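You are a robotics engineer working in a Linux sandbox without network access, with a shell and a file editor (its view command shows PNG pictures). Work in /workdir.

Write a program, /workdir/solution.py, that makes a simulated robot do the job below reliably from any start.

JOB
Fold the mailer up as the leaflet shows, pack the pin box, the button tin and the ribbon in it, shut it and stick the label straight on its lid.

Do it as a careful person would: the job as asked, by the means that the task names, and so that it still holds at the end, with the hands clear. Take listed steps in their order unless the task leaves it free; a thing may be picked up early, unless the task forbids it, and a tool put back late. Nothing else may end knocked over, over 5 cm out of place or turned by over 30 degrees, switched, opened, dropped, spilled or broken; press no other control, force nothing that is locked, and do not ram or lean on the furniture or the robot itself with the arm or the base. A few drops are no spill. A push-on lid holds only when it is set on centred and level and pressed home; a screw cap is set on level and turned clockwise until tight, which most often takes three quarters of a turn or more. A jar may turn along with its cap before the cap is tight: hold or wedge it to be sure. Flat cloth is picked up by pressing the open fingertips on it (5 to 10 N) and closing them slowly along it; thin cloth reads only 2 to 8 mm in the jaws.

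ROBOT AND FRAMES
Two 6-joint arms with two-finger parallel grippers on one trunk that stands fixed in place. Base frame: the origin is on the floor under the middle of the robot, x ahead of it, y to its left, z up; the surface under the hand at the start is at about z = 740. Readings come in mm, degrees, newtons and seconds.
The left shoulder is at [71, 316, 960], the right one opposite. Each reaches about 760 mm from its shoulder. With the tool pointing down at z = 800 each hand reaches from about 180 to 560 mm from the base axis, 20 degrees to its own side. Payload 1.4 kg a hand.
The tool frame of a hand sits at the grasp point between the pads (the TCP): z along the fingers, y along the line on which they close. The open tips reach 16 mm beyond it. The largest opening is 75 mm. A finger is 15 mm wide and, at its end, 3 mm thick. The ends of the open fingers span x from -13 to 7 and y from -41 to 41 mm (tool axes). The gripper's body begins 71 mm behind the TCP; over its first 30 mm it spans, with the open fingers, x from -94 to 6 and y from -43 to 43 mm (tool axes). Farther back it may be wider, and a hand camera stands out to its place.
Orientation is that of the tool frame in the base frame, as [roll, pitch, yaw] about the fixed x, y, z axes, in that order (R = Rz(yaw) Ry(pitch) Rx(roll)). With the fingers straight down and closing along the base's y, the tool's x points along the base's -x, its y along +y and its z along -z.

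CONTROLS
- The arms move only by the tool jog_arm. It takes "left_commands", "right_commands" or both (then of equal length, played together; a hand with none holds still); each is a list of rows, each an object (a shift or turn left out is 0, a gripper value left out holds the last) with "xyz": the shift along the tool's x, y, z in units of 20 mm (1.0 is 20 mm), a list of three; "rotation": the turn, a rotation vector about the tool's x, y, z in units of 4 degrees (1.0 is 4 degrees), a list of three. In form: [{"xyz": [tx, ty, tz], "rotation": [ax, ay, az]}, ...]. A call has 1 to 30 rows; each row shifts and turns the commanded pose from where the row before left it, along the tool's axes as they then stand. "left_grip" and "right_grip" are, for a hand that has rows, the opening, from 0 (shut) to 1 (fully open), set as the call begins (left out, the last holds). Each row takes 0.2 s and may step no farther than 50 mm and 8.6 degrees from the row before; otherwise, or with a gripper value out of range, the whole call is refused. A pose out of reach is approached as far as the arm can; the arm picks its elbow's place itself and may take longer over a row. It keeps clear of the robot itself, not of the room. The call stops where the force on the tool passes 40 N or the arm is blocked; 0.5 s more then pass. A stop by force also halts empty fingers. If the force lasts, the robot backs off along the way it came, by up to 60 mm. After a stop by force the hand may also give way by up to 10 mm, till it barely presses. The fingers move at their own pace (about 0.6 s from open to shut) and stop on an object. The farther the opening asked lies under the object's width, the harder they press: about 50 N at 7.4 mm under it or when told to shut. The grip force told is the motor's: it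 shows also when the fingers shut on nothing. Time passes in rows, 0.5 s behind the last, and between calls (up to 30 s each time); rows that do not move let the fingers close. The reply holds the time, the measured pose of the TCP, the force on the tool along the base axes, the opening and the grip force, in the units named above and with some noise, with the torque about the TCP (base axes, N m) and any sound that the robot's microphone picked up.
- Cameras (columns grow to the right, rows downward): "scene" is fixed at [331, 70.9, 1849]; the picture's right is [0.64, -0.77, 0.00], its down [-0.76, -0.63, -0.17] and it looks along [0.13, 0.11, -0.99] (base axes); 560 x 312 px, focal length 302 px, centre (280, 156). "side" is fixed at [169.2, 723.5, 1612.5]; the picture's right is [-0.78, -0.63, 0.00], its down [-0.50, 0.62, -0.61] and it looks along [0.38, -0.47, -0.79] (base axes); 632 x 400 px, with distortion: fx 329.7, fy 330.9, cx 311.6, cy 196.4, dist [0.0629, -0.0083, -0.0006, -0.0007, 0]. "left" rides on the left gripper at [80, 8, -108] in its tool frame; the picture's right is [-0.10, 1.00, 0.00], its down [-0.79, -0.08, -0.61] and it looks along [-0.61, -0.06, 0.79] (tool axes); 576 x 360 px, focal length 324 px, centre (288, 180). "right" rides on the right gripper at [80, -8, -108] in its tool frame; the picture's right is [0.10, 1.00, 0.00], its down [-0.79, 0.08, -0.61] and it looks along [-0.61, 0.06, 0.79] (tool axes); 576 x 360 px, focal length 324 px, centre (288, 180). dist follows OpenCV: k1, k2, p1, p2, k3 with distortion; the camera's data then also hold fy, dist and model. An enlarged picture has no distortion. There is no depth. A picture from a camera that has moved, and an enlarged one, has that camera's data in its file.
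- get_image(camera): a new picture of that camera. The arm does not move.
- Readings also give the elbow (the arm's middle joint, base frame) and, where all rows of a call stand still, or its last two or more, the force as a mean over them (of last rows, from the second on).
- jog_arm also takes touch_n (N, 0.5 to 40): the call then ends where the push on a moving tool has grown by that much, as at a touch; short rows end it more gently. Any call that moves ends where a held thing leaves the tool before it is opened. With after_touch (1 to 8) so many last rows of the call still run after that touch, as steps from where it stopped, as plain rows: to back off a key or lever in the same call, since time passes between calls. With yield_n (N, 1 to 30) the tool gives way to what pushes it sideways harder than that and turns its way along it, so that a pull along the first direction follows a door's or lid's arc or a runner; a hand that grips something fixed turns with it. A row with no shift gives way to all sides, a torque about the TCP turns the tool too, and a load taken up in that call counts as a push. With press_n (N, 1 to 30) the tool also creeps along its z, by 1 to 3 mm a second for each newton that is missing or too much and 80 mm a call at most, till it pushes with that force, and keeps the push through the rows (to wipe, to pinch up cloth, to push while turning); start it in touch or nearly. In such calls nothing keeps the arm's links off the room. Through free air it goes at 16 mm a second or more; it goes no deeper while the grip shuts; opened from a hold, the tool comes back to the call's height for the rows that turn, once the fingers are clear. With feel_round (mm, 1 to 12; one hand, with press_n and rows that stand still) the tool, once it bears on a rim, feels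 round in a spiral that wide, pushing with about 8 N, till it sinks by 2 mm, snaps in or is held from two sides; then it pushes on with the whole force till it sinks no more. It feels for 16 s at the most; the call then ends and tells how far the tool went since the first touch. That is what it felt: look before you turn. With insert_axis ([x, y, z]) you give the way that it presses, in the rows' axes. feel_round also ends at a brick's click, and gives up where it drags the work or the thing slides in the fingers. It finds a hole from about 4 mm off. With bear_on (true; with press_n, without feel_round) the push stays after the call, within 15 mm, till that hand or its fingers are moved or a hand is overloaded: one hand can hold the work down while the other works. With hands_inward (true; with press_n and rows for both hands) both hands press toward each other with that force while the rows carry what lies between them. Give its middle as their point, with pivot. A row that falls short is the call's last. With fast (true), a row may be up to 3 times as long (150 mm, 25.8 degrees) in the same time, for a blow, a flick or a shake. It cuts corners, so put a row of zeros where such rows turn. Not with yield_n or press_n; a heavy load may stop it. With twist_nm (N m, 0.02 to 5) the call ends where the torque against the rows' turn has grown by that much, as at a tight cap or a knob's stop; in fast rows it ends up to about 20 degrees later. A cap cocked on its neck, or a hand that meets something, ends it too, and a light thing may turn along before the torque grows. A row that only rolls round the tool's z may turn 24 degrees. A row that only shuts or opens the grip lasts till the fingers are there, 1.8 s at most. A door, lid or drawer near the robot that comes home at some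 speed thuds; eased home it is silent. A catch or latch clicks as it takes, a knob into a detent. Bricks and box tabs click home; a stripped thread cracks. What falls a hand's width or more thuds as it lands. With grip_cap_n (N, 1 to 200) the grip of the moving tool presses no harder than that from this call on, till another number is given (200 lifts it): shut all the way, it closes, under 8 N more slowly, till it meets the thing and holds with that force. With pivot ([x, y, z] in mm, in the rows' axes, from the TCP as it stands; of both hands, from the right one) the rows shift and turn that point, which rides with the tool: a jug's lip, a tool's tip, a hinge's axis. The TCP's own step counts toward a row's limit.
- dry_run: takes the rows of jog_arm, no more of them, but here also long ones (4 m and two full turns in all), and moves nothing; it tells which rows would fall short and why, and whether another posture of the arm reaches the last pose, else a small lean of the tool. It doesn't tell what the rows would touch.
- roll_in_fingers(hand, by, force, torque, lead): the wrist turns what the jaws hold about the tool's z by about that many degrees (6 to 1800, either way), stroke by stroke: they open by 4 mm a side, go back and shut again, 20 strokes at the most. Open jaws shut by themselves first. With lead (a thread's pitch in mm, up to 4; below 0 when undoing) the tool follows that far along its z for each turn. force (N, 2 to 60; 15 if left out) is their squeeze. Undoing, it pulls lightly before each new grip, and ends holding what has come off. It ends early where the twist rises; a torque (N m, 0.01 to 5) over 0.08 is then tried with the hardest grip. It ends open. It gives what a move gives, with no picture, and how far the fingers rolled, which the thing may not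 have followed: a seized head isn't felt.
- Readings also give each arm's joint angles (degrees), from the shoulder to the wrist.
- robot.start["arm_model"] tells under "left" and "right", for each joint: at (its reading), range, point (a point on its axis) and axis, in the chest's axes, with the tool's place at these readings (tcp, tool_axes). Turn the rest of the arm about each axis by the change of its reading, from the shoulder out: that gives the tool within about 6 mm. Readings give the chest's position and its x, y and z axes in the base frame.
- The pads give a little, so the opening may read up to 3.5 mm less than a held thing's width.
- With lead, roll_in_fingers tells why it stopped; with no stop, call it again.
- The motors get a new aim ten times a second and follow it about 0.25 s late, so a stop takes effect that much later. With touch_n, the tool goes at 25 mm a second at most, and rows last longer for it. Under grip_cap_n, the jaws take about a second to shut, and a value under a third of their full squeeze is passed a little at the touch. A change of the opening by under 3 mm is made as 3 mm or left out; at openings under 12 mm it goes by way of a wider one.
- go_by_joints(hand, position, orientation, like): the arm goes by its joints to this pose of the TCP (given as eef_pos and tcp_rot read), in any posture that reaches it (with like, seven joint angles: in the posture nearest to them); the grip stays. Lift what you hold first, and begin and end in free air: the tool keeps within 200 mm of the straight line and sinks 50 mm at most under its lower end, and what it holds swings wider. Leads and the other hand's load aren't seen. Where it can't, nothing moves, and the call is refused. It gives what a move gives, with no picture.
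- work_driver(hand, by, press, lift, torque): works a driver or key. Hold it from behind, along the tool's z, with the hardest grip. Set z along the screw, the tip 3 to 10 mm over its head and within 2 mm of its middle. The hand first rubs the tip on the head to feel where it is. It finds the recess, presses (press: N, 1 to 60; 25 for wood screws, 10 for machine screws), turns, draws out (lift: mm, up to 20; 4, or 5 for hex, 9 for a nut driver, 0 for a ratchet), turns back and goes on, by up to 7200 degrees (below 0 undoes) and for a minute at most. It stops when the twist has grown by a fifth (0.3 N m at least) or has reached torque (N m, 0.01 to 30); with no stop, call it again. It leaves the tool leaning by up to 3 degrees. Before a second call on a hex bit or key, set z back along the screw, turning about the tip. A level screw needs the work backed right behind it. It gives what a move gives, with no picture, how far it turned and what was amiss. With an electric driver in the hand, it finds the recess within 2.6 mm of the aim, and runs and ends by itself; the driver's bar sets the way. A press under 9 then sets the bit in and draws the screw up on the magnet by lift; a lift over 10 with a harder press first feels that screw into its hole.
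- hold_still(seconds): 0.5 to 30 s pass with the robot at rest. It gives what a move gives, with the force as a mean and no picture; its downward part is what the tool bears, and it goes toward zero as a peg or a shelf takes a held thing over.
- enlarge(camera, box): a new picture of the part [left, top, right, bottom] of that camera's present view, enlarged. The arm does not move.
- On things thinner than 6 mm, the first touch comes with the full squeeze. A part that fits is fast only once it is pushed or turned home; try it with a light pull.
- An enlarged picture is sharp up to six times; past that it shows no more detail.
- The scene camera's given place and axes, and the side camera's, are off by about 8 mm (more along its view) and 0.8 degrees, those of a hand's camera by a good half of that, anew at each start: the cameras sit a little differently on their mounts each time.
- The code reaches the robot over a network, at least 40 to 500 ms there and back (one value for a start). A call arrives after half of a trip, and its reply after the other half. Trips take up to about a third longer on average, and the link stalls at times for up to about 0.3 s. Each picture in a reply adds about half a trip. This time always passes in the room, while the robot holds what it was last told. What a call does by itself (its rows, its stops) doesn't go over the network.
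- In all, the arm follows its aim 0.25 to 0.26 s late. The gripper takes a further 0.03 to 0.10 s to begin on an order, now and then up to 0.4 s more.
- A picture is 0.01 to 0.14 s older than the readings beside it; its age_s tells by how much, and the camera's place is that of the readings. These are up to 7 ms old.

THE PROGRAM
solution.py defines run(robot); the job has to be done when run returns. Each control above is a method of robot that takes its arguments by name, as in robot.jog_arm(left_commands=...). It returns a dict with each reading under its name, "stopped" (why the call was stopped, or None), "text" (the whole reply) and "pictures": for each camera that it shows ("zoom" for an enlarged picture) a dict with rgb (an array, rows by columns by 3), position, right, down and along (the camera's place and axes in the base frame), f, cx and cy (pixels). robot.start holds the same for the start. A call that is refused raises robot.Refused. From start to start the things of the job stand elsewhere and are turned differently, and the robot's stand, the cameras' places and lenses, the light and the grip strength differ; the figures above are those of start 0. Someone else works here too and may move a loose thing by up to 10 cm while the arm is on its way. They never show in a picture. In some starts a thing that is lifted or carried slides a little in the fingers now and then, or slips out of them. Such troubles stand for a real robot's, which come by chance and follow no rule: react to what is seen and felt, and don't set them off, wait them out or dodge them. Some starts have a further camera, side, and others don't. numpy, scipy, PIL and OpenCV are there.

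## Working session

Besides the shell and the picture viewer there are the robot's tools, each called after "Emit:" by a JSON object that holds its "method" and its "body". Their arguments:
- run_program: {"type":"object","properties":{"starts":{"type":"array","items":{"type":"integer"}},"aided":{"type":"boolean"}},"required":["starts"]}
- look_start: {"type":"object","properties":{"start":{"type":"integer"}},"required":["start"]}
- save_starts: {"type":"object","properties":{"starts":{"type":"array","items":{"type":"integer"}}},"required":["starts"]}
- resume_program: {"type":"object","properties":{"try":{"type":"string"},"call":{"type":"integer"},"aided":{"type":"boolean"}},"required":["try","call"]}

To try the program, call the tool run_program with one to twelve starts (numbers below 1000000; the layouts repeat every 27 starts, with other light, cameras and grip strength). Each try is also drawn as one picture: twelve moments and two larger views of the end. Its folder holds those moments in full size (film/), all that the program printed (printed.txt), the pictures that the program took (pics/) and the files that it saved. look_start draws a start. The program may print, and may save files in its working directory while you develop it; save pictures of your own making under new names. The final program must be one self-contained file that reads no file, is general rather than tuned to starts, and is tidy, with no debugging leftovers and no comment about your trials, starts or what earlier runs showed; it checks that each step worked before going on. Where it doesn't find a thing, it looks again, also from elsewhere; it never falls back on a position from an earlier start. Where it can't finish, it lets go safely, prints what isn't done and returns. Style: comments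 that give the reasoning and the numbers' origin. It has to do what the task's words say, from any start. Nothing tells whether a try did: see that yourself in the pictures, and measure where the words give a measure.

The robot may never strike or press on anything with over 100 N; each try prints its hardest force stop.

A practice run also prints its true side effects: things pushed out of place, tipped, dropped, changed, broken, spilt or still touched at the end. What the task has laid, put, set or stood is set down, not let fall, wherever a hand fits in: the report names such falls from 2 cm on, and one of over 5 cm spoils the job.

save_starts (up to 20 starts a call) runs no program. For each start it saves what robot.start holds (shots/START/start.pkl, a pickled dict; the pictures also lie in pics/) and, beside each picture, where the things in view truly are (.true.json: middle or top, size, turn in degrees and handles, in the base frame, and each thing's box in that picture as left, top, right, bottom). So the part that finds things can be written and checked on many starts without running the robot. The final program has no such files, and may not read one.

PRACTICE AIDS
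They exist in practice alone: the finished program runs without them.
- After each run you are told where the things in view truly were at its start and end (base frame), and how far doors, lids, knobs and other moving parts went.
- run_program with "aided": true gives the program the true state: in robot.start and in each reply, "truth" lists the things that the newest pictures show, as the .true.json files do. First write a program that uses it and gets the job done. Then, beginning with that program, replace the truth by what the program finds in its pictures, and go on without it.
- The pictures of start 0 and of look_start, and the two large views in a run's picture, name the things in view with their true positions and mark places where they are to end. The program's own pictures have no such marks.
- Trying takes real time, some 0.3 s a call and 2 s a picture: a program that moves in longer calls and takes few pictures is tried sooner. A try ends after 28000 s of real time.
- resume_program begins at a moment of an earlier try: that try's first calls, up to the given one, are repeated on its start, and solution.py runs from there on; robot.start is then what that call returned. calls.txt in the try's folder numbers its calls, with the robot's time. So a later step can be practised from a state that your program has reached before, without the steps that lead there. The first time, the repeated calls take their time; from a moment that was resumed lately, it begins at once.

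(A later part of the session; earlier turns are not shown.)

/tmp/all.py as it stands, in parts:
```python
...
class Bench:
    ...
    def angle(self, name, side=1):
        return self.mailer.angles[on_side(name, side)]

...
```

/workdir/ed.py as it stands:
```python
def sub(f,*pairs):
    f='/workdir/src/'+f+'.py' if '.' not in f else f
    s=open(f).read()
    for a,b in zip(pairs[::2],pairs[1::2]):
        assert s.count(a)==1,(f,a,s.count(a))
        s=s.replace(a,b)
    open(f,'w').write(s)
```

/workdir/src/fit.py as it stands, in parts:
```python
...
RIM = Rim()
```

```bash
cd /workdir && cat src/fold.py
```

```text
# ---------------------------------------------------------------------------------------------- folding

SIDE_PANELS = ['right outer wall', 'right wall top', 'right inner wall']
FARTHEST = 160          # a wall stays upright only if bent to its crease's end at 150 degrees; the hand leads by 10
SETTING = 6             # seconds till a fold has set as far as it will
SPRING = 0.025          # N mm with which a crease pushes back, per mm of its length and degree past where it rests


def finger_toward(R, direction):
    return int(np.sign(R[:, 1] @ direction))


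class Crease:
    """A panel's crease in a stroke's frame, at the place `along` it (u or v of the flat blank).

    A finger that comes from the side reaches `depth` mm past the panel's side edge."""

    def __init__(self, mailer, name, side, along, depth=0):
        panel, flip = PANELS[on_side(name, side)], vec(side, 1, 1)
        F = inv(mailer.M) @ mailer.frames[panel.parent]
        self.name, self.rest, self.spring, self.depth = name, mailer.angles[on_side(name, side)], SPRING * panel.length, depth
        self.point = flip * apply(F, panel.hinge + flip * np.abs(panel.axis) * along)
        self.flat, self.up = flip * (F[:3, :3] @ panel.out), flip * F[:3, 2]

    def outward(self, deg):
        return cos(deg) * self.flat + sin(deg) * self.up

    def standoff(self, deg, R):
        """From the middle of the card to between the tips of shut fingers that touch it."""
        x, y, z = self.outward(deg + 90) @ R
        return CARD / 2 + max(max(6 * x, np.interp(back, FINGER_BACK, FINGER_HEEL) * x) + np.interp(back, FINGER_BACK, FINGER_THICK) * abs(y) - back * z
                              for back in (0, self.depth))

    def key(self, deg, radius, R, lean_on=0.0):
        """Shut fingers hold the panel at this angle. A crease gives way by half of what it is bent beyond 10 degrees."""
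        force = self.spring * max(0, deg - max(self.rest, (deg - 10) / 2)) / radius
        point = self.point + radius * self.outward(deg) - self.standoff(deg, R) * self.outward(deg + 90)
        return Key(point, R, 0, 0, force * (self.outward(deg + 90) - lean_on * self.outward(deg)), {self.name: max(deg, self.rest)})

    def polar(self, point, R):
        """Angle of the panel and radius that fingertips at point stand for."""
        a, b = (point - self.point) @ self.flat, (point - self.point) @ self.up
        deg, radius = wrap(heading((a, b)) - 90) + 90, np.hypot(a, b)
        return deg + np.degrees(self.standoff(deg + 8, R) / radius), radius

    def urge(self, bench, stroke, key, deg):
        """From this key, push harder in small steps till the fingertips have the panel at deg, and let it set."""
        for _ in range(7):
            bench.follow_holder()
            short = deg - self.polar(bench.fingertip(stroke), key.R)[0]
            if not 2 < short < 50:
                break
            key = key.moved(0, push=key.push + np.clip(short / 12, 0.25, 0.8) * self.outward(deg + 80))
            bench.go(stroke, key, key)
        bench.body.wait(SETTING)
        peek(bench, f'{_} est {deg - short:.0f}', stroke) #dev


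def stays(deg):
    """What stays of a fold that was held for some seconds."""
    return 0.63 * (deg - 10)


class LiftEdge(Step):
    """Lift the edge of a small flat panel off the table, where nothing can get under it.

    One fingertip presses on the card behind the crease and the other stands on the table at the edge. The jaws close,
    but not so far that the first could slide over the crease, and the hand tips about it. A third of that stays."""

    def __init__(self, bench, name, v, side):
        super().__init__(bench, 'lift the ' + on_side(name, side))
        self.name, self.v, self.side, self.loose = name, v, side, [on_side(name, side)]
        self.edge = PANELS[name].shape[:, 0].max()
        self.length = self.edge - PANELS[name].at
        self.span = min(self.length + 10, 64)

    def done(self):
        return lifted(self.bench, self.name, self.side)

    def plan(self, bench):
        def make(deg, tilt):
            R = turn(Y, 3) @ lean(-90, tilt, -90)
            pivot, inner = vec(self.edge - self.span, self.v, CARD + 6 * sin(abs(tilt))), finger_toward(R, -X)
            down = Key(pivot - 7 * X, R, self.span + 11, inner)
            tipped = [Key(pivot - 2 * X, turn(Y, -a) @ R, self.span, inner, -20 * Z, {self.name: a}) for a in np.linspace(0, deg, 4)]
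            return [down.moved(45 * Z), down.moved(5 * Z), down.moved(0, push=-3 * Z)] + tipped + [tipped[-1].back(25).moved(25 * Z, width=75)]

        ranges = dict(deg=around(60 if self.length < 50 else 50, 7, 3, 0, 2), tilt=around(0, 8, 1, 3, 1.5))
        return bench.plan(variants(bench.body.arms, make, [self.name], self.side, **ranges))

    def do(self, stroke):
        bench, (_, near, down, *tipped, away) = self.bench, stroke.keys
        bench.begin(stroke)
        bench.poise(stroke, near)
        bench.go(stroke, down, mm=2)
        bench.go(stroke, *[tipped[0].moved(0, push=down.push)] * 2, grip_cap_n=13)
        bench.go(stroke, tipped[0])
        bench.go(stroke, tipped[0], *tipped, deg=12, mm=40, squeeze=self.span - self.length + 5, fast=True)
        peek(bench, 'tipped', stroke, down.finger) #dev
        bench.go(stroke, tipped[-1].moved(0, width=75, push=0 * Z), away, grip_cap_n=200)
        bench.expect({self.name: 20}, stroke.side)


def lifted(bench, name, side):
    """Is the panel's free edge high enough for a fingertip to get under it?"""
    name = on_side(name, side)
    edge = PANELS[name].shape[side * PANELS[name].shape[:, 0] > np.abs(PANELS[name].shape[:, 0]).max() - 1].mean(0)
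    return apply(bench.mailer.frames[name], edge)[2] > TABLE + 10


def by_ear(name, deg, ear_deg, slant, camera):
    """The jaws hold a wall's ear, coming from slant degrees above the ear's own direction."""
    f, ear = PANELS[name].out[1], 'right ' + name.replace('wall', 'ear')
    angles = {'floor': 0, name: deg, ear: ear_deg}
    F = about(PANELS[name].hinge, PANELS[name].axis, deg) @ about(PANELS[ear].hinge, PANELS[ear].axis, ear_deg)
    return Key(apply(F, (110, f * 85, CARD / 2)), F[:3, :3] @ axes(-way(f * slant), camera * f * way(f * slant - 90)), CARD,
               push=-np.interp(deg, [100, 130, 155], [4, 7, 11]) * Z, angles=angles)


def wall_stroke(bench, name, arm, slant, camera, spare):
    """How far one grip can take a wall. The ear's crease is a free joint on the way: bend it as the arm needs."""
    touch = [name, 'right ' + name.replace('wall', 'ear')]
    rest, ear_rest = (bench.angle(part, arm.side) for part in touch)
    rest -= bench.angle('floor')            # a tipped floor comes down as the back wall is lifted

    def opened(held, lying):
        """Turned as they will hold the ear, but centred on it as it lies, and the lower finger above the table."""
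        key, card = (by_ear(name, *degs, slant, camera) for degs in (held, lying))
        key = card.moved(15 * (key.R - card.R)[:, 2], R=key.R, width=48, push=0 * Z)
        key.point[2] = max(key.point[2], np.clip(0.35 * card.point[2], 1.5, 8) + np.abs(key.R[2, :2]) @ (6, 27))
        return [key.moved(42 * turn(PANELS[name].axis, lying[0]) @ vec(cos(lying[1]), 0, sin(lying[1]))), key]

    def fits(*keys, touch=touch):
        return bench.examine(Stroke(arm, arm.side, lambda: keys, {}, 0, touch), spare) >= spare

    grips = [((late / 7) ** 1.5 + abs(bent) / 15, rest + late, ear_rest + bent) for late in (0, 6, 12, 18) for bent in (0, 12, -12, 24, -24)]
    for cost, deg, ear_deg in sorted(grips):
        # Only where the wall still lies flat may the lower finger wedge the ear up on its way in.
        if fits(by_ear(name, deg, ear_deg, slant, camera)) and fits(*opened((deg, ear_deg), (rest, ear_rest)), touch=touch if rest < 15 else ()):
            break
    else:
        return None

    def trace(path, end, wish):
        for deg in np.linspace(path[0][0], end, int(abs(end - path[0][0]) / 9) + 2)[1:]:
            # Past upright the ear's lower edge meets the flat side wall unless the ear is bent back.
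            most = np.interp(deg, [85, 100, 126, 155], [65, 14, -2, -48])
            steps = sorted(path[-1][1] + vec(0, 7, -7, 14, -14, 20, -20), key=lambda ear_deg: abs(ear_deg - min(most - 4, wish(deg))))
            ear_deg = next((e for e in steps if -70 < e < most and fits(by_ear(name, deg, e, slant, camera))), None)
            if ear_deg is None:
                break
            path.append((deg, ear_deg))
        return path

    path = trace([(deg, ear_deg)], FARTHEST, lambda deg: np.interp(deg, [90, 155], [ear_rest, -52]))
    top, ear_top = path[-1]
    if stays(top) < min(rest + 6, 88):
        return None
    # The blank is so light that it swings about the jaws wherever they hold the ear at another angle than it has set to.
    sprung = ear_rest + 0.63 * (ear_top - ear_rest - np.clip(ear_top - ear_rest, -20, 20))
    home = trace([path[-1]], stays(top), lambda deg: np.interp(deg, [stays(top), top], [sprung, ear_top]))
    if home[-1][0] > stays(top) + 10:
        return None
    out, swing = PANELS[name].out[1], home[-1][1] - sprung
    cost += np.interp(top, [40, 110, FARTHEST], [22, 12.5, 0]) + max(0, abs(swing) - 8) / 4
    cost += bumping(bench, vec(95 * arm.side, 49 * out, 0), arm.side * out * vec(6, 12, 18, -swing / 2, -swing))
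    keys = opened(path[0], (rest, ear_rest)) + [by_ear(name, *step, slant, camera) for step in path + home] + opened(home[-1], home[-1])[::-1]
    stroke = Stroke(arm, arm.side, lambda: keys, {}, cost, touch) #dev
    stroke.info = slant, camera, np.array(path + home)[[0, len(path), -1]].T.round(), round(swing); return stroke #dev
    return Stroke(arm, arm.side, lambda: keys, {}, cost, touch)


def bumping(bench, pivot, swings):
    """The cost of the blank's nearing the things beside it, as it swings by these angles about a point of its own."""
    room, card, pivot = bench.clearance(), bench.mailer.points(PANELS), apply(bench.mailer.M, pivot)
    return sum(np.interp(room(apply(about(pivot, Z, deg), card)), [6, 16], [3, 0]) for deg in swings)


class FoldWall(Step):
    """The jaws take a wall by an ear and turn it about its crease, which needs no second hand, but several grips."""
    tries, folds = 10, 0

    def __init__(self, bench, name, wish, enough):
        super().__init__(bench, 'fold up the ' + name)
        self.name, self.ear, self.wish, self.enough = name, 'right ' + name.replace('wall', 'ear'), wish, enough
        self.lifts = {side: LiftEdge(bench, self.ear, 75 * PANELS[name].out[1], side) for side in (1, -1)}
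        self.loose = [name, self.ear, on_side(self.ear, -1), 'back wall', 'lid']

    def done(self):
        return self.bench.angle(self.name) - self.bench.angle('floor') >= max(self.enough, self.wish - 2 * max(0, self.folds - 1))

    def plan(self, bench):
        """Where the better ear still lies flat, the stroke that lifts it."""
        plans = []
        for arm in bench.body.arms:
            ready = bench if lifted(bench, self.ear, arm.side) else bench.supposing(angles={on_side(self.ear, arm.side): 20})
            for spare in (3, -2):       # a place to move the blank to has to leave room for the errors of that move
                plan = ready.plan(filter(None, [wall_stroke(ready, self.name, arm, slant, camera, spare) for slant in range(0, 66, 8) for camera in (1, -1)]))
                if plan is not NO_PLAN or ready is not self.bench:
                    break
            if ready is not bench:
                score, *lift = self.lifts[arm.side].plan(bench)
                plan = (3 + score + min(plan[0], 40), *lift) if lift else NO_PLAN
            plans.append(plan)
        return best_of(plans)

    def do(self, stroke):
        bench, keys = self.bench, stroke.keys
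        if not lifted(bench, self.ear, stroke.side):
            return self.lifts[stroke.side].do(stroke)
        top = int(np.argmax([key.angles[self.name] for key in keys]))
        bench.begin(stroke)
        bench.poise(stroke, keys[1], mm=6)
        bench.pinch(stroke, keys[2].moved(0, push=-Z))
        bench.go(stroke, *keys[2:top + 1], squeeze=CARD)
        bench.body.wait(SETTING)
        peek(bench, 'held', stroke) #dev
        bench.go(stroke, *keys[top:-2], squeeze=CARD)
        bench.go(stroke, keys[-2], *keys[-2:])
        bench.expect({**keys[-1].angles, self.name: min(90, stays(keys[top].angles[self.name]))}, stroke.side)
        self.folds += 1


def lid_frame(lid, flap=0, wall=90):
    """The tuck flap's frame; with the flap straight, that is the lid's too."""
    return functools.reduce(np.dot, [about(PANELS[name].hinge, PANELS[name].axis, deg) for name, deg in (('back wall', wall), ('lid', lid), ('tuck flap', flap))])


def by_flap(u, v, slant, lid, flap, wall=90):
    """The jaws hold the flap from its free edge, slanting to their own side, their tips at u, v of the flat blank."""
    F = lid_frame(lid, flap, wall)
    return Key(apply(F, (u, v, CARD / 2)), F[:3, :3] @ axes(-way(90 - slant), way(-slant)), CARD, angles={'back wall': wall, 'lid': lid, 'tuck flap': flap})


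def by_lid(bench, arm, lid, force):
    """The jaws reach over the straight flap down to the lid, hold that at this angle and press the mailer down by it."""
    def make(u, slant):
        shut = by_flap(u, 195, slant, rest, 0, wall)
        opened = shut.moved(0, width=40)
        return [opened.back(85), opened, shut, by_flap(u, 195, slant, lid, 0).moved(0, push=-force * Z)]

    rest, wall = bench.angle('lid'), bench.angle('back wall')
    return variants([arm], make, ['lid', 'tuck flap'], u=around(55, 10, 2, 1), slant=around(25, 10, 2, 4, 0.3))


class FoldEar(Step):
    """Shut fingers sweep an ear in. The other hand holds the ear's wall, which the least outward force would unfold."""
    MOST = 146

    def __init__(self, bench, arm, name):
        super().__init__(bench, 'fold in the ' + on_side(name, arm.side))
        self.arm, self.name, self.wall = arm, name, PANELS[name].parent
        self.loose, self.outcome = [on_side(name, arm.side), self.wall], {on_side(name, arm.side): stays(self.MOST)}
        self.along = 59 * PANELS[self.wall].out[1]      # low down, where a push has little hold on the wall

    def done(self):
        return self.bench.angle(self.name, self.arm.side) > 80 - 3 * self.made

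    def plan(self, bench):
        front, held = self.wall == 'front wall', bench.supposing(angles={self.wall: 90})
        crease = Crease(held.mailer, self.name, self.arm.side, self.along)

        def make(toward, tilt):
            R = lean(toward, tilt, toward - 90)
            behind = crease.key(crease.rest, 36, R).moved(-14 * crease.outward(crease.rest + 90))
            sweep = [crease.key(deg, 37, R, lean_on=-np.interp(deg, [90, 125], [0, 0.4 * front])) for deg in np.linspace(crease.rest, self.MOST - 8, 7)]
            sweep = [key.moved(0, push=0.75 * key.push - 0.2 * np.linalg.norm(key.push) * Z) for key in sweep]
            home = [crease.key(deg, radius, R).moved(0, push=0 * Z, angles={self.name: max(deg, 85)}) for deg, radius in ((120, 37), (90, 38), (60, 43))]
            return [behind.moved(40 * X + 20 * Z), behind] + sweep + home + [home[-1].back(50)]

        strokes = variants([self.arm], make, [self.name], toward=around(-17 if front else -41, 4, 3, 2, 0.3), tilt=around(50, 3, 4, 0, 0.5))
        return held.plan_pair(strokes, lambda arm: by_front_wall(bench, arm) if front else by_lid(bench, arm, bench.angle('lid'), 5))

    def do(self, stroke, holder):
        bench, keys = self.bench, stroke.keys
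        with bench.gripped(holder):
            bench.approach(stroke)
            bench.poise(stroke, keys[1])
            bench.go(stroke, *keys[2:9], mm=10)
            Crease(bench.mailer, self.name, stroke.side, self.along).urge(bench, stroke, keys[8], self.MOST)
            bench.go(stroke, *keys[9:], mm=10)
            bench.expect(self.outcome)


class RaiseSide(Step):
    """Shut fingers get under the inner wall's edge, work on to the outer wall and push that upright.

    They stay low and advance between two lifts, unloaded: a fingertip that sticks to the inner wall only curls that up."""

    def __init__(self, bench, arm):
        super().__init__(bench, f'raise the {arm.name} side')
        self.arm, self.loose = arm, [on_side(name, arm.side) for name in SIDE_PANELS[::2]]
        self.needs, self.outcome = [LiftEdge(bench, SIDE_PANELS[2], -28, arm.side)], {self.loose[0]: 50}

    def done(self):
        return self.bench.angle(SIDE_PANELS[0], self.arm.side) > 38

    def plan(self, bench):
        def make(toward, tilt, v):
            R, crease = lean(toward, tilt, toward - 90), Crease(bench.mailer, SIDE_PANELS[0], self.arm.side, v)
            keys = [Key((u, v, z), R, 0) for u, z in ((240, 55), (230, 5), (198, 5), (190, 18), (168, 4), (159, 16), (140, 8))]
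            keys += [crease.key(deg, 42, R) for deg in (45, 65, 80, 90)]
            return keys + [Key((u, v, z), R, 0, angles={SIDE_PANELS[0]: 50}) for u, z in ((150, 45), (190, 90))]

        strokes = variants([self.arm], make, SIDE_PANELS, toward=around(0, 15, 2, 2), tilt=around(55, 6, 3, 0, 1.5), v=around(0, 12, 2, 0))
        return bench.supposing(angles={'front wall': 90}).plan_pair(strokes, functools.partial(by_front_wall, bench, force=13))

    def do(self, stroke, holder):
        bench, keys = self.bench, stroke.keys
        with bench.gripped(holder):
            bench.approach(stroke)
            bench.poise(stroke, keys[1])
            bench.go(stroke, *keys[2:-2], mm=6)
            bench.body.wait(4)
            peek(bench, f'{keys[-3].point}', stroke) #dev
            bench.go(stroke, *keys[-2:])
            bench.expect(self.outcome)


def straddle(outer, top, inner, height, radius, force, pitch, v):
    """One fingertip on the outer wall at this height, the other on the inner wall at this radius."""
    angles = dict(zip(SIDE_PANELS, (outer, top, inner)))
    frames = Mailer(np.eye(4), angles).frames
    a, b = (apply(frames[name], vec(PANELS[name].at + r, 0, 0)) for name, r in ((SIDE_PANELS[0], height), (SIDE_PANELS[2], radius)))
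    R = turn(Y, heading((a[0] - b[0], b[2] - a[2]))) @ lean(-90, pitch, -90)
    return Key((a + b) / 2 + v * Y, R, np.linalg.norm(a - b), angles=angles, push=-force * Z)


LATCHED = dict(zip(SIDE_PANELS + ['right front ear', 'right back ear', 'front wall', 'back wall'], (90, 80, 100, 90, 90, 90, 90)))


class RollSide(Step):
    """One fingertip backs the outer wall while the other takes the inner wall over and down.

    That leaves the tab above its slot, as the narrow wall top bends less than the inner wall. So the palm presses on
    the wall top, and the hand twists till the inner fingertip has the tab home; shut jaws would hold it back."""
    SPRUNG = dict(zip(SIDE_PANELS, (52, 36, 66)))       # what stays if the tab does not catch

    def __init__(self, bench, arm):
        super().__init__(bench, f'roll the {arm.name} inner wall over')
        self.arm, self.needs, self.clicked = arm, [RaiseSide(bench, arm)], False

    def done(self):
        outer, top, inner = (self.bench.angle(name, self.arm.side) for name in SIDE_PANELS)
        return outer > 80 and top + inner > 160

    def look(self):
        """Without a click, the side may have stayed anywhere on its way."""
        states = [LATCHED, self.SPRUNG] + [dict(zip(SIDE_PANELS, degs)) for degs in ((52, 4, 76), (85, 20, 95), (50, 0, 22)) if not self.clicked]
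        self.bench.survey([on_side(name, self.arm.side) for name in SIDE_PANELS if not self.clicked],
                          [{on_side(name, self.arm.side): deg for name, deg in angles.items()} for angles in states])

    @staticmethod
    def pressing(twist, force, lift=0, width=15):
        T = about(vec(89.5, 0, 65), Y, -twist) @ pose(vec(89.5, 25, 12 + lift), lean(-90, 44, -90))
        return Key(T[:3, 3], T[:3, :3], width, push=-force * Z, angles=LATCHED).moved(0, behind=PALM)

    def plan(self, bench):
        def make(pitch, v):
            keys = [straddle(*step, pitch, v) for step in (
                (80, 10, 40, 48, 40, 0), (83, 30, 60, 48, 40, 2), (85, 45, 75, 46, 40, 2), (86, 55, 90, 33, 40, 3), (88, 65, 100, 22, 42, 3))]
            pressed = [self.pressing(0, 16), self.pressing(16, 16), self.pressing(0, 0, 10, 40), self.pressing(0, 0, 70, 40)]
            return [keys[0].moved(by * X, angles={}) for by in (110, 60)] + keys + pressed

        strokes = variants([self.arm], make, list(LATCHED)[:5], pitch=around(42, 6, 4, 0), v=around(15, 8, 3, 0))
        return bench.supposing(angles={'front wall': 90}).plan_pair(strokes, functools.partial(by_front_wall, bench))

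    def latch(self, stroke):
        """True once the tab is heard to click."""
        bench, pressing = self.bench, self.pressing
        for force in (15, 18, 20):
            bench.go(stroke, *[pressing(0, 0, 8)] * 3)
            bench.go(stroke, pressing(-3, 4), *[pressing(-3, 10)] * 3, *[pressing(0, force)] * 5, mm=3)
            for twist in (6, 12, 16, 16, 8, 18):
                if 'click' not in bench.body.heard:
                    bench.go(stroke, *[pressing(twist, force)] * 4, deg=2)
            peek(bench, f'{force}', stroke) #dev
            bench.go(stroke, pressing(4, 0), pressing(0, 0, 4))
            if 'click' in bench.body.heard:
                return True
        return False

    def do(self, stroke, holder):
        bench, (*rolling, _, _, opened, away) = self.bench, stroke.keys
        with bench.gripped(holder):
            bench.approach(stroke)
            bench.body.heard = ''
            for key in rolling[2:]:
                bench.go(stroke, key, mm=8)
            self.clicked = self.latch(stroke)
            bench.go(stroke, opened, opened, away)
            bench.expect(LATCHED if self.clicked else self.SPRUNG, stroke.side)
            if self.clicked:        # the front wall now stays upright
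                holder.revise(rest=90)
```

```bash
cd /workdir && cat > /tmp/e2.py <<'E'
from ed import sub
sub('work', "loose = loose if share > 0.2 else RIM.names[1:]", """if share <= 0.2:        # any crease may have been bent, but for those that the tabs have locked
                locked = min(self.angle('right wall top', side) for side in (1, -1)) > 70
                loose = [name for name in RIM.names[1:] if not locked or 'lid' in name or 'flap' in name]""")
E
PYTHONPATH=. python3 /tmp/e2.py; sed -n 154,188p runs/091_start316/log.txt | cut -c1-260; sed -n '660,670p' runs/091_start316/calls.txt | cut -c1-300
```

```text
== roll the right inner wall over #0 call 621 real 1719 cpu 149
  (622) pin box scene 0.66 at [528. 336. 748.] by [0. 0. 0.] err [-0.   0.1] -0.2
  (623) button tin scene 0.63 at [476. 279. 748.] by [0. 0. 0.] err [0.2 0.8] 0.0
  (624) ribbon scene 0.83 at [580. 394. 748.] by [0. 0. 0.] err [ 0.4 -0.6] 0.0
  (625) board scene 0.45 at [528. 336. 740.] by [4.3 0.  0.3] err [-0.2 -0.5] -0.1
  here 14.8 free 6.1 best 6.1 after 0
  * move [415. -29.] -89 x1.0 left -1 {u: 55, tilt: 34} card:10
  <629> 0.61 at [377. -27.] -102 err 0.3 0.1 -0.1 
  <645> 0.65 at [408. -28.] -90 err 0.2 -0.5 0.1 | F=81 B=80 rfe=87 lfe=89 rbe=91 lbe=88 RO=49 LO=49 RI=18 LI=24
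  * 6.1 right 1 {pitch: 42, v: 15} card:0 touched:4
  * 6.1 left -1 {u: 55, tilt: 42} card:4
  <649> 0.63 at [409. -28.] -90 err 0.1 -0.3 0.0 
   (661) stopped in row 3 (right hand): the held thing left the tool; the commanded pose is now the measured one
   (667) stopped in row 4 (right hand): the force on the tool passed its limit at 40 N (the readings are from after the stop); the commanded pose is now the measured one
   (673) stopped in row 5 (right hand): the held thing left the tool; the commanded pose is now the measured one
   (677) heard: click
  [678] 15 tip [90.5 24.6 13.6] w 17.5 f [ 3.8 -2.2 -6.9]: F=89 rfe=90 lfe=88 rbe=90 lbe=86 RO=90 LO=48 RT=83 RI=98 | M -2.1 2.4 1.3 heard: click
   (679) stopped in row 4 (right hand): the held thing left the tool; the commanded pose is now the measured one
  <692> 0.59 at [412. -25.] -89 err 0.3 -0.9 0.1 | F=91 B=88 rfe=90 lfe=88 rbe=90 lbe=87 RO=90 LO=49 RT=80 RI=100 LI=24
SAVED k12 call 693
== roll the left inner wall over #0 call 693 real 1926 cpu 157
  * 7.6 left -1 {pitch: 42, v: 15} card:0 touched:4
  * 7.6 right 1 {u: 55, tilt: 42} card:1
  <697> 0.66 at [412. -25.] -89 err 0.5 -0.6 0.0 
   (713) stopped in row 2 (left hand): the held thing left the tool; the commanded pose is now the measured one
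   (722) stopped in row 7 (left hand): the held thing left the tool; the commanded pose is now the measured one
  [727] 15 tip [100.7  27.   14.5] w 19.4 f [ 1.9 -2.9 -7.7]: F=87 rfe=89 lfe=90 lbe=90 RO=90 LO=90 RT=94 LT=75 RI=85 LI=105 | M -8.1 5.8 -1.3 
   (728) stopped in row 4 (left hand): the held thing left the tool; the commanded pose is now the measured one
   (735) stopped in row 5 (left hand): the force on the tool passed its limit at 40 N (the readings are from after the stop); the commanded pose is now the measured one
   (736) stopped (left hand): the held thing left the tool; the commanded pose is now the measured one
   (738) heard: click
  [739] 18 tip [94.8 27.1 14.9] w 16.0 f [  1.7  -1.3 -13.1]: F=87 rfe=89 lfe=90 lbe=90 RO=90 LO=90 RT=94 LT=80 RI=85 LI=100 | M -4.5 6.8 -1.0 tilt 2 heard: click
   (740) stopped in row 3 (left hand): the held thing left the tool; the commanded pose is now the measured one
  <753> 0.45 at [437. -11.] -87 err 0.0 -0.1 0.1 | F=90 B=89 rfe=90 lfe=90 rbe=90 lbe=90 RO=90 LO=90 RT=80(94) LT=80 RI=100(85) LI=100
SAVED k13 call 754
660 1213.9 s jog_arm
661 1215.2 s jog_arm
662 1216.0 s go_by_joints
663 1216.8 s go_by_joints
664 1218.8 s jog_arm
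665 1221.8 s jog_arm
666 1223.6 s jog_arm
667 1224.8 s jog_arm
668 1225.6 s go_by_joints
669 1226.5 s go_by_joints
670 1228.1 s jog_arm
```

```bash
cd /workdir && cat src/arm.py
```

```text
# ---------------------------------------------------------------------------------------------- the arms

TIP = 16.0                                      # the fingertips lie this far beyond the TCP
FLEX = vec(0, 0.05, 0.05, 0.75, 0.55, 0)        # degrees that each joint sags, unseen by its motor, per N m of weight
GIVE = vec(0.06, 0.06, 0.06, 0.42, 0.42, 0.42)  # the same per N m of push, from pressing a fingertip on the table
STICK = vec(0.28, 0.65, 0.45, 0.38, 0.40, 0.45)  # degrees by which friction lets each joint trail its aim
STIFF = vec(80, 80, 80, 10, 10, 10)             # N m per radian between a joint and its aim


class Arm:
    """One arm. Poses are those of the point between the fingertips, where it truly is (see calibrate)."""

    def __init__(self, name, start):
        self.name = name
        self.side = 1 if name == 'right' else -1
        self.chain = Chain(start['arm_model'][name], np.array(start['chest position']))
        self.offset = np.zeros(6)               # error of each motor's zero, degrees
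        self.base = np.eye(4)                   # error of the place where it is bolted on
        self.read(start)
        self.mount = inv(self.reading) @ Picture(start['pictures'][name]).T
        self.grip = 1.0
        self.load = 0                           # how far beyond the fingertips the middle of a carried thing lies
        self.contact = np.zeros(3)              # where the hand pushes, from between the fingertips in tool axes
        self.resync()

    def read(self, reply):
        n = self.name
        self.reading = pose(reply[n + '_eef_pos'], Rot.from_euler('xyz', reply[n + '_tcp_rot'], degrees=True).as_matrix())
        self.q = self.chain.ik(self.reading, np.array(reply[n + '_joint angles'])[Chain.REAL])[0]
        self.force = np.array(reply.get(n + '_mean force', reply[n + '_force']))
        self.width = reply[n + '_width']

    def resync(self):
        """The robot takes its present pose as its aim at the start and after a stop."""
        self.sent, self.aim_q, self.lead = self.reading.copy(), self.q.copy(), np.zeros(6)
        self.wanted = self.q.copy()
        self.push = np.zeros(3)                 # force that the fingertips are to put on what they touch, N

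    def corrected(self, errors):
        """Offset, mount and base with these errors, six for each."""
        shoulder = pose(self.chain.point[0])
        return errors[:6], self.mount @ nudge(errors[6:12]), shoulder @ nudge(errors[12:]) @ inv(shoulder)

    def bend(self, q):
        return self.offset + FLEX * self.chain.weight(q)

    def tool(self, q):
        return self.base @ self.chain.fk(q + self.bend(q))

    def tips(self, q):
        return self.tool(q) @ pose(TIP * Z)

    @property
    def torque(self):
        """What the joints put on the things touched, from how far they trail their aims (N m)."""
        return STIFF * np.radians(self.wanted - self.q)

    @property
    def felt(self):
        """The force that the fingertip puts on what it touches. The joints with the least friction count most."""
        T, ax, pt = self.chain.joints(self.q)
        doubt = STIFF * np.radians(STICK)
        return np.linalg.lstsq(cross(ax, apply(T, TIP * Z + self.contact) - pt) / 1000 / doubt[:, None], self.torque / doubt, rcond=None)[0]

    @property
    def now(self):
        return self.tips(self.q - GIVE * self.torque)

    @property
    def aim(self):
        return self.tips(self.aim_q)

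    def follow(self, T, q, lever=200):
        """Motor angles near q that put the fingertips at T, and the error left."""
        true, left = self.chain.ik(inv(self.base) @ T @ pose(-TIP * Z), q + self.bend(q), lever)
        return true - self.bend(true - self.offset), left

    def solve(self, T):
        """As follow, but from any posture; joints at their very ends count as error."""
        best = None
        for seed in [self.aim_q] + [vec(self.aim_q[0], 30, 85, 35, 90, roll) for roll in (0, 85, -85)]:
            q, left = self.follow(T, seed)
            left += max(0, 1.5 - self.room(q))
            if best is None or left < best[1]:
                best = q, left
            if left < 0.5:
                break
        return best

    def watching(self, target, place):
        """Motor angles that bring the camera near place and show it the target clear of the fingers, 15 degrees off its axis."""
        def misses(q):
            camera = self.tool(q) @ self.mount
            return np.r_[camera[:3, 3] - place, 2000 * (unit(apply(inv(camera), target)) - vec(0, -sin(15), cos(15))), 0.05 * q]
        return least_squares(misses, vec(-30, 0, 95, 70, 55, -70), bounds=(self.chain.lo + 6, self.chain.hi - 6), max_nfev=25).x

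    def room(self, q):
        return np.min(np.r_[q - self.chain.lo, self.chain.hi - q])

    def slack(self, q):
        """About how many mm the hand can go on before a joint ends or the elbow is straight, which it is at 15 degrees."""
        return min(2 * self.room(q) - 3, 0.021 * (q[2] - 15) ** 2 - 4)

    def row(self, q, fast=False):
        """The jog row toward q. Each joint is aimed ahead by its friction, in the way that it last moved."""
        if len(q) > 6:
            q, self.push = q[:6], q[6:]
        self.lead = np.clip(self.lead + 6 * (q - self.aim_q), -STICK, STICK)
        self.aim_q = q
        return self.send(fast)

    def strained(self, q, push, contact):
        """The angles to aim the soft joints at, so that they stand at q and push with that force."""
        T, ax, pt = self.chain.joints(q)
        return q + cross(ax, apply(T, TIP * Z + contact) - pt) @ push / 1000 * (np.degrees(1 / STIFF) + GIVE)

    def force_for(self, shift):
        """By how much the push has to grow to shift a free fingertip that far."""
        T, ax, pt = self.chain.joints(self.q)
        J = cross(ax, apply(T, TIP * Z + self.contact) - pt)
        return np.linalg.solve(J.T / STIFF @ J / 1000, shift)

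    def send(self, fast=False):
        self.wanted = self.strained(self.aim_q, self.push, self.contact)
        T = self.chain.fk(np.clip(self.wanted + self.lead, self.chain.lo + 0.3, self.chain.hi - 0.3))
        d, a = gap(self.sent, T)
        T = between(self.sent, T, min(1, (3 if fast else 1) / max(d / 49.5, a / 8.5, 0.1)))
        D, self.sent = inv(self.sent) @ T, T
        return {'xyz': (D[:3, 3] / 20).tolist(), 'rotation': (np.degrees(rotvec(D[:3, :3])) / 4).tolist()}


class Body:
    """Both arms and the cameras."""

    def __init__(self, robot):
        self.robot = robot
        self.left, self.right = Arm('left', robot.start), Arm('right', robot.start)
        self.arms = (self.left, self.right)
        self.overhead = Picture(robot.start['pictures']['scene']).T
        self.heard = ''

    def other(self, arm):
        return self.left if arm is self.right else self.right

    def take(self, reply):
        for arm in self.arms:
            arm.read(reply)
        self.heard += ''.join(line for line in reply['text'].splitlines() if line.startswith('heard'))
        return reply

    def play(self, paths, **options):
        """Run the paths {arm: motor angles} together.

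        Card that springs out of the jaws stops a call, and so may the jolt when it gives under a push; then go on."""
        n, first, jolts = max(map(len, paths.values())), 0, 0
        while first < n:
            args, last = dict(options), min(n, first + 30)
            for arm, path in paths.items():
                args[arm.name + '_commands'] = [arm.row(path[min(i, len(path) - 1)], options.get('fast')) for i in range(first, last)]
                args[arm.name + '_grip'] = arm.grip
            reply = self.take(self.robot.jog_arm(**args))
            stop = re.search(r'row (\d+) \((\w+) hand\): the (held thing|force)', reply['text'])
            jolts += bool(stop) and stop[3] == 'force'
            if stop and (stop[3] != 'force' or jolts < 3 and np.linalg.norm(getattr(self, stop[2]).push) > 10):
                self.anchor(*self.arms)
                paths = {arm: paths.get(arm, [arm.aim_q]) for arm in self.arms}
                last, n = first + int(stop[1]) - 1, n + 2
            elif reply['stopped'] or 'out of reach' in reply['text']:
                self.anchor(*self.arms)
                for arm in self.arms:
                    arm.resync()
                raise Trouble('an arm was stopped on its way')
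            first = last

    def anchor(self, *arms):
        """After a stop the robot aims at wherever it was just then. Rows are relative, so give it a known aim."""
        for arm in arms:
            arm.sent = arm.reading
            self.take(self.robot.go_by_joints(hand=arm.name, position=arm.sent[:3, 3].tolist(), like=np.insert(arm.q, 2, 0).tolist(),
                                              orientation=Rot.from_matrix(arm.sent[:3, :3]).as_euler('xyz', degrees=True).tolist()))

    def wait(self, seconds=0.5):
        self.take(self.robot.hold_still(seconds=seconds))

    def settle(self, *arms, within=0.8):
        """In free air: work off what friction has left between the fingertips and their aim."""
        for _ in range(5):
            off = [arm for arm in arms if gap(arm.now, arm.aim)[0] > within]
            if not off:
                return
            for arm in off:
                miss = arm.aim_q - arm.q
                back = (miss * arm.lead < 0) & (np.abs(miss) > 0.07)
                arm.lead = np.clip(np.where(back, 0.8 * STICK * np.sign(miss), arm.lead + miss), -2.5, 2.5)
            self.take(self.robot.jog_arm(**{arm.name + '_commands': [arm.send(), {}] for arm in off}))

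    def eye(self, camera):
        arm = getattr(self, camera, None)
        return arm.tool(arm.q) @ arm.mount if arm else self.overhead

    def look(self, camera, box=None):
        """A new picture, with the calibrated place of its camera."""
        arm = getattr(self, camera, None)
        if box is None:
            pic = Picture(self.robot.get_image(camera=camera)['pictures'][camera])
        else:
            pic = Picture(self.robot.enlarge(camera=camera, box=[int(round(b)) for b in box])['pictures']['zoom'])
        if arm:
            pic.q = arm.q.copy()
        pic.T = self.eye(camera)
        pic.doubts = vec(2, 2, 2, 0.5, 0.5, 0.5) if arm else np.full(6, 1e-3)     # mm and degrees that the camera may be off
        return pic

    def close_up(self, camera, pts, margin=30):
        """An enlarged picture of these points and that many mm around them."""
        pic = Picture(self.robot.start['pictures'][camera])
        pic.T = self.eye(camera)
        px, pad = pic.pixels(pts), margin * pic.f / np.linalg.norm(pts.mean(0) - pic.T[:3, 3])
        half = pic.size * np.clip(((np.ptp(px, axis=0) / 2 + pad) / pic.size).max(), 1 / 12, 1 / 2)
        middle = np.clip((px.min(0) + px.max(0)) / 2, half, pic.size - half)
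        return self.look(camera, np.r_[middle - half, middle + half])
```

```bash
cd /workdir && grep -n "(8[4-9][0-9])\|<8[4-9][0-9]>" runs/091_start322/log.txt | cut -c1-330; ls runs/091_start322/pics | sed -n '1,400p' | grep -E "^8[5-7]" | grep png; cat src/plan.py src/shape.py
```

```text
235:  (841) pin box left 0.32 at [564. 229. 748.] by [-1.3 -0.7  1.4] err [-0.1 -3. ] -0.7
236:  (843) pin box left 0.25 at [408. 184. 743.] by [-1.8  0.1 13.9] err [-155.5  -47.6] -30.7
237:  (844) pin box left 0.19 at [387. 131. 743.] by [-17.5  -1.7   3.5] err [-177.2 -100.8] 59.5
238:  (845) pin box left 0.21 at [386. 147. 743.] by [20.  12.  42.8] err [-177.9  -84.4] -31.5
239:  (846) pin box left 0.35 at [218. 257. 740.] by [-2.2  2.5 -9.6] err [-345.7   25.8] -28.7
240:  (847) pin box left 0.32 at [563. 229. 748.] by [-1.8 -0.8 -1. ] err [-0.4 -2.7] -0.9
241:  (848) pin box left 0.28 at [201. 267. 740.] by [26.1  0.  -5.1] err [-362.5   35.3] -27.9
242:  (852) pin box scene 0.37 at [564. 230. 748.] by [-0.8  0.5  2.5] err [ 0.5 -1.8] 0.3
243:  (854) pin box left 0.00 at [580. 241. 748.] by [14.5 12.8  6.8] err [16.6  9.5] 4.6
244:  (856) pin box left 0.25 at [425. 186. 743.] by [ 1.7  4.  -7.2] err [-138.9  -45.3] 1.8
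245:  (857) pin box left 0.32 at [435.  67. 743.] by [0.7 0.7 0.4] err [-129.  -164.8] 5.7
246:  (858) pin box left 0.25 at [427. 156. 743.] by [-1.8 -9.9 -4.9] err [-136.7  -75.6] 3.4
247:  (859) pin box left 0.13 at [163. 132. 740.] by [  4.9 -13.6  -2.5] err [-400.9  -99.8] -30.1
248:  (860) pin box right 0.00 at [534. 202. 748.] by [ -29.3  -29.3 -121.3] err [-29.9 -29.7] 56.5
249:  (862) pin box right 0.26 at [427. 185. 743.] by [ 2.7  2.9 -1.4] err [-137.1  -46.8] -13.9
250:  (863) pin box right 0.35 at [432. 107. 743.] by [ 0.8  2.  -1. ] err [-132.  -124.5] -84.1
251:  (864) pin box right 0.23 at [368. 203. 743.] by [-2.7 -4.4 -9.2] err [-195.8  -28.4] 2.4
252:  (865) pin box right 0.17 at [252. 360. 740.] by [ 17.2  -3.  -14.7] err [-311.4  128.3] 78.9
253:  (866) pin box right 0.16 at [223. 228. 740.] by [  9.5   3.2 -90.7] err [-340.6   -3.7] 76.6
254:  (867) pin box right 0.00 at [300. 386. 740.] by [12.5  3.3  9.2] err [-263.7  154.9] 3.0
255:   (869) the right forearm leant on something, up to 10 N
256:   (869) stopped in row 22 (right hand): the arm was blocked; the commanded pose is now the measured one
257:  (874) pin box scene 0.37 at [564. 230. 748.] by [-0.8  0.5  2.5] err [ 0.5 -1.8] 0.3
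258:  (876) pin box left 0.00 at [534. 202. 748.] by [ -29.3  -29.3 -121.3] err [-29.9 -29.7] 56.5
259:  (878) pin box right 0.00 at [534. 202. 748.] by [ -29.3  -29.3 -121.3] err [-29.9 -29.7] 56.5
260:  (880) pin box right 0.24 at [427. 184. 743.] by [ 3.2  2.8 -0.6] err [-136.6  -47. ] -12.9
261:  (881) pin box right 0.33 at [432. 108. 743.] by [-0.7  2.5 -1. ] err [-131.6 -123.1] -84.1
262:  (882) pin box right 0.31 at [430. 129. 743.] by [ 2.7  2.5 -1. ] err [-133.6 -102.7] -84.1
263:  (883) pin box right 0.18 at [233. 356. 740.] by [-16.7 -14.5 -90. ] err [-331.1  124.6] 3.5
264:  (884) pin box right 0.17 at [226. 238. 740.] by [ 9.3 11.7 91.1] err [-338.2    6.9] 78.3
265:  (885) pin box right 0.00 at [293. 346. 740.] by [13.7  0.5 11.7] err [-270.5  114.3] 4.4
266:  (889) pin box scene 0.37 at [564. 230. 748.] by [-0.8  0.5  2.5] err [ 0.5 -1.8] 0.3
267:  (891) pin box scene 0.13 at [176.   1. 740.] by [-13.    1.3  10.4] err [-388.  -230.2] -88.6
268:  (892) pin box left 0.53 at [566. 229. 748.] by [0.7 0.2 1.4] err [ 2.  -2.2] -0.7
269:  (893) button tin scene 0.56 at [553. 152. 748.] by [0. 0. 0.] err [ 0.6 -2.3] 0.0
270:  (894) ribbon scene 0.84 at [575. 307. 748.] by [0. 0. 0.] err [ 0.8 -1.4] -0.0


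# ---------------------------------------------------------------------------------------------- keeping clear

class Thing:
    """A block, or a round thing, that stands at the pose T of its foot. The arms keep berth mm away from it."""

    def __init__(self, T, size, berth=10):
        self.T, self.size, self.berth = T, vec(*size), berth
        half = np.maximum(self.size / 2 + berth - 10, 1)
        grid = np.array(list(itertools.product(*[np.linspace(-1, 1, min(int(h / 7) + 2, 15)) for h in half])))
        grid = grid[np.abs(grid).max(1) == 1]
        if size[0] == size[1]:
            grid[:, :2] /= np.maximum(1, np.linalg.norm(grid[:, :2], axis=1, keepdims=True))
        self.points = apply(T, grid * half + self.size / 2 * Z)


class Space:
    """What one arm has to keep clear of: things {name: points}, the mailer and the other arm.

    Its fingers, but nothing else of it, may meet what is named in touch."""

    def __init__(self, things, mailer, ground, wall, touch, other):
        self.ground, self.wall, self.other = ground, wall, other
        self.things = np.vstack([np.empty((0, 3))] + [pts for name, pts in things.items() if name not in touch])
        # Card that lies flat counts as table.
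        self.card, self.touched = (pts[pts[:, 2] > TABLE + 5] for pts in map(mailer.points, (set(PANELS) - set(touch), set(PANELS) & set(touch))))
        self.touched = np.vstack([self.touched] + [pts for name, pts in things.items() if name in touch])

    def margins(self, shape):
        """Room to spare in mm, beyond what the errors of each kind of obstacle call for."""
        pts, radii = shape.points()
        behind = (shape.T[:3, 3] - pts) @ shape.T[:3, 2]
        out = {'trunk': shape.from_trunk() - 3, 'table': (pts[:, 2] - radii - self.ground + np.interp(behind, [0, 70], [12, -3])).min(),
               'wall': (pts[:, 1] - radii).min() - self.wall + 10}
        if self.other:
            out['arm'] = shape.from_arm(self.other) - 8
        if len(self.things):
            out['things'] = min(shape.from_fingers(self.things).min(), shape.from_rest(self.things).min()) - 10
        if len(self.card):
            out['card'] = min(shape.from_fingers(self.card).min() - 1, shape.from_rest(self.card).min() - 4)
        if len(self.touched):
            out['touched'] = shape.from_rest(self.touched).min() - 2
        return out

    def route(self, arm, goal, widths, blocked):
        """Motor angles from the arm's aim to the goal, around the blocked ones: two random trees are grown till they meet."""
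        start, rng = arm.aim_q, np.random.default_rng(0)

        def spare_at(q):
            return min(self.margins(Shape(arm, q, widths[int(sweep(q - start) > sweep(q - goal))])).values())

        ends = [(q, min(spare_at(q), WIDE_BERTH) - 2) for q in (start, goal)]

        def free(a, b):
            n = int(sweep(b - a) / 12) + 1
            for i in rng.permutation(n):
                q = a + (b - a) * (i + 1) / n
                if spare_at(q) < min([WIDE_BERTH] + [spare + 0.08 * sweep(q - end) for end, spare in ends]) or any(
                        sweep(q - bad) < min(150, 0.8 * sweep(start - bad), 0.8 * sweep(goal - bad)) for bad in blocked):
                    return False
            return True

        trees, way = ([[start]], [[goal]]), [start, goal] if free(start, goal) else None
        for attempt in range(1500):
            if way:
                break
            mine, theirs = trees[attempt % 2], trees[1 - attempt % 2]
            # Less of the second and third joints lifts the hand, and above the work there is mostly room.
            wish = start + (goal - start) * rng.uniform() + rng.normal(vec(0, -12, -8, 0, 0, 0), vec(20, 15, 20, 25, 25, 30))
            wish = np.clip(wish, arm.chain.lo + 4, arm.chain.hi - 4)
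            branch = min(mine, key=lambda b: sweep(wish - b[-1]))
            q = branch[-1] + (wish - branch[-1]) * min(1, rng.uniform(30, 160) / sweep(wish - branch[-1]))
            if free(branch[-1], q):
                mine.append(branch + [q])
                link = min(theirs, key=lambda b: sweep(q - b[-1]))
                if free(q, link[-1]):
                    way = (mine[-1] + link[::-1])[::-1 if attempt % 2 else 1]
        if not way:
            raise Trouble(f'the {arm.name} arm finds no clear way')
        rows, i = [], 0
        while i < len(way) - 1:
            j = next(j for j in range(len(way) - 1, i, -1) if j == i + 1 or free(way[i], way[j]))
            n = int(max(sweep(way[j] - way[i]) / 36, np.abs(way[j] - way[i])[[0, 3, 4, 5]].sum() / 9)) + 1
            rows += list(np.linspace(way[i], way[j], n + 1)[1:])
            i = j
        return rows


WIDE_BERTH = 20


def sweep(dq):
    """About how far the hand moves, in mm, when the joints turn by dq."""
    return np.linalg.norm(dq * vec(7, 7, 6, 4.5, 3.3, 2.2))


# ---------------------------------------------------------------------------------------------- room that an arm takes
# Measured from pictures of one hand taken by the other. Tool axes, from the fingertips, in mm.

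FINGER_BACK = vec(0, 24, 44, 55, 68)        # distance behind the tip,
FINGER_HEEL = vec(-6, -26, -48, -62, -94)   # where its sloping edge lies there (the straight one is at x = 6),
FINGER_THICK = vec(3, 6.5, 12, 16, 22)      # and how thick it is
PALM = 79                                   # the fingers' carriers bridge the jaws this far behind the tips
PLATE = np.array([[x, y, z] for x in (-94, -44, 6) for y in (-43, 0, 43) for z in (-87, -104)])
LENS = vec(85, 0, -133)
AXLE = vec(-44, 0, -133)                    # the last joint's axis, where the camera's stalk sits on it
WRIST = vec(-44, 0, -182)


def outside(*beyond):
    """Distance from a solid, given how far points lie beyond each of its faces; below zero inside."""
    b = np.array(beyond)
    return np.sqrt((np.maximum(b, 0) ** 2).sum(0)) + np.minimum(b.max(0), 0)


class Shape:
    """An arm in one posture: wedges for the fingers, a slab for their rails and balls for the rest."""

    def __init__(self, arm, q, width):
        T, _, joint = arm.chain.joints(q + arm.bend(q))
        joint = apply(arm.base, joint)
        self.T, self.width, self.shoulder = arm.base @ T @ pose(TIP * Z), width, joint[0]
        lens, axle, wrist = apply(self.T, [LENS - 8 * arm.side * Y, AXLE, WRIST])
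        runs = [(lens, lens, 1, 17), (axle, lens, 8, 7), (axle, wrist, 3, 33), (joint[4], 1.35 * joint[4] - 0.35 * wrist, 2, 39),
                (joint[3], joint[3], 1, 44), (joint[3], joint[2], 7, 36), (joint[2], joint[1], 5, 42)]
        runs += [(self.T[:3, 3], apply(self.T, arm.load * Z), 3, 30)] if arm.load else []
        self.balls = np.vstack([np.linspace(a, b, n) for a, b, n, _ in runs])
        self.radii = np.concatenate([np.full(n, r) for _, _, n, r in runs])

    def corners(self):
        fingers = [np.c_[x + 0 * FINGER_BACK, s * (self.width / 2 + FINGER_THICK), -FINGER_BACK] for x in (FINGER_HEEL, 6) for s in (1, -1)]
        return apply(self.T, np.vstack(fingers + [PLATE]))

    def from_fingers(self, pts):
        x, y, z = apply(inv(self.T), pts).T
        y = np.abs(y) - self.width / 2
        return outside(np.maximum(-y, y - np.interp(-z, FINGER_BACK, FINGER_THICK)), np.maximum(z, -87 - z),
                       np.maximum(x - 6, 0.65 * (np.interp(-z, FINGER_BACK, FINGER_HEEL) - x)))

    def from_rest(self, pts):
        x, y, z = apply(inv(self.T), pts).T
        balls = np.sqrt(np.maximum((pts ** 2).sum(1)[:, None] + (self.balls ** 2).sum(1) - 2 * pts @ self.balls.T, 0)) - self.radii
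        return np.minimum(outside(np.abs(x + 44) - 50, np.abs(y) - 43, np.abs(z + 95.5) - 8.5), balls.min(1))

    def points(self):
        corners = self.corners()
        return np.vstack([corners, self.balls]), np.r_[np.zeros(len(corners)), self.radii]

    def from_arm(self, other):
        return min((np.minimum(a.from_fingers(pts), a.from_rest(pts)) - radii).min()
                   for a, (pts, radii) in ((self, other.points()), (other, self.points())))

    def from_trunk(self):
        """From the trunk's front and top, as dry runs tell them, and with the hand from the arms' bases and what is between."""
        pts, radii = self.points()
        x, y, z = pts[:, 0] - self.shoulder[0], np.abs(pts[:, 1]) - abs(self.shoulder[1]), pts[:, 2]
        bases = np.minimum(outside(np.hypot(x, y) - 70, z - 1030), outside(x, y)) - radii
        return min((outside(pts[:, 0] - 170, z - 865) - radii).min(), bases[:-12].min())

    def hides(self, point, eye):
        sight = np.linspace(point, eye, 60)
        return min(self.from_fingers(sight).min(), self.from_rest(sight).min()) < 45
```

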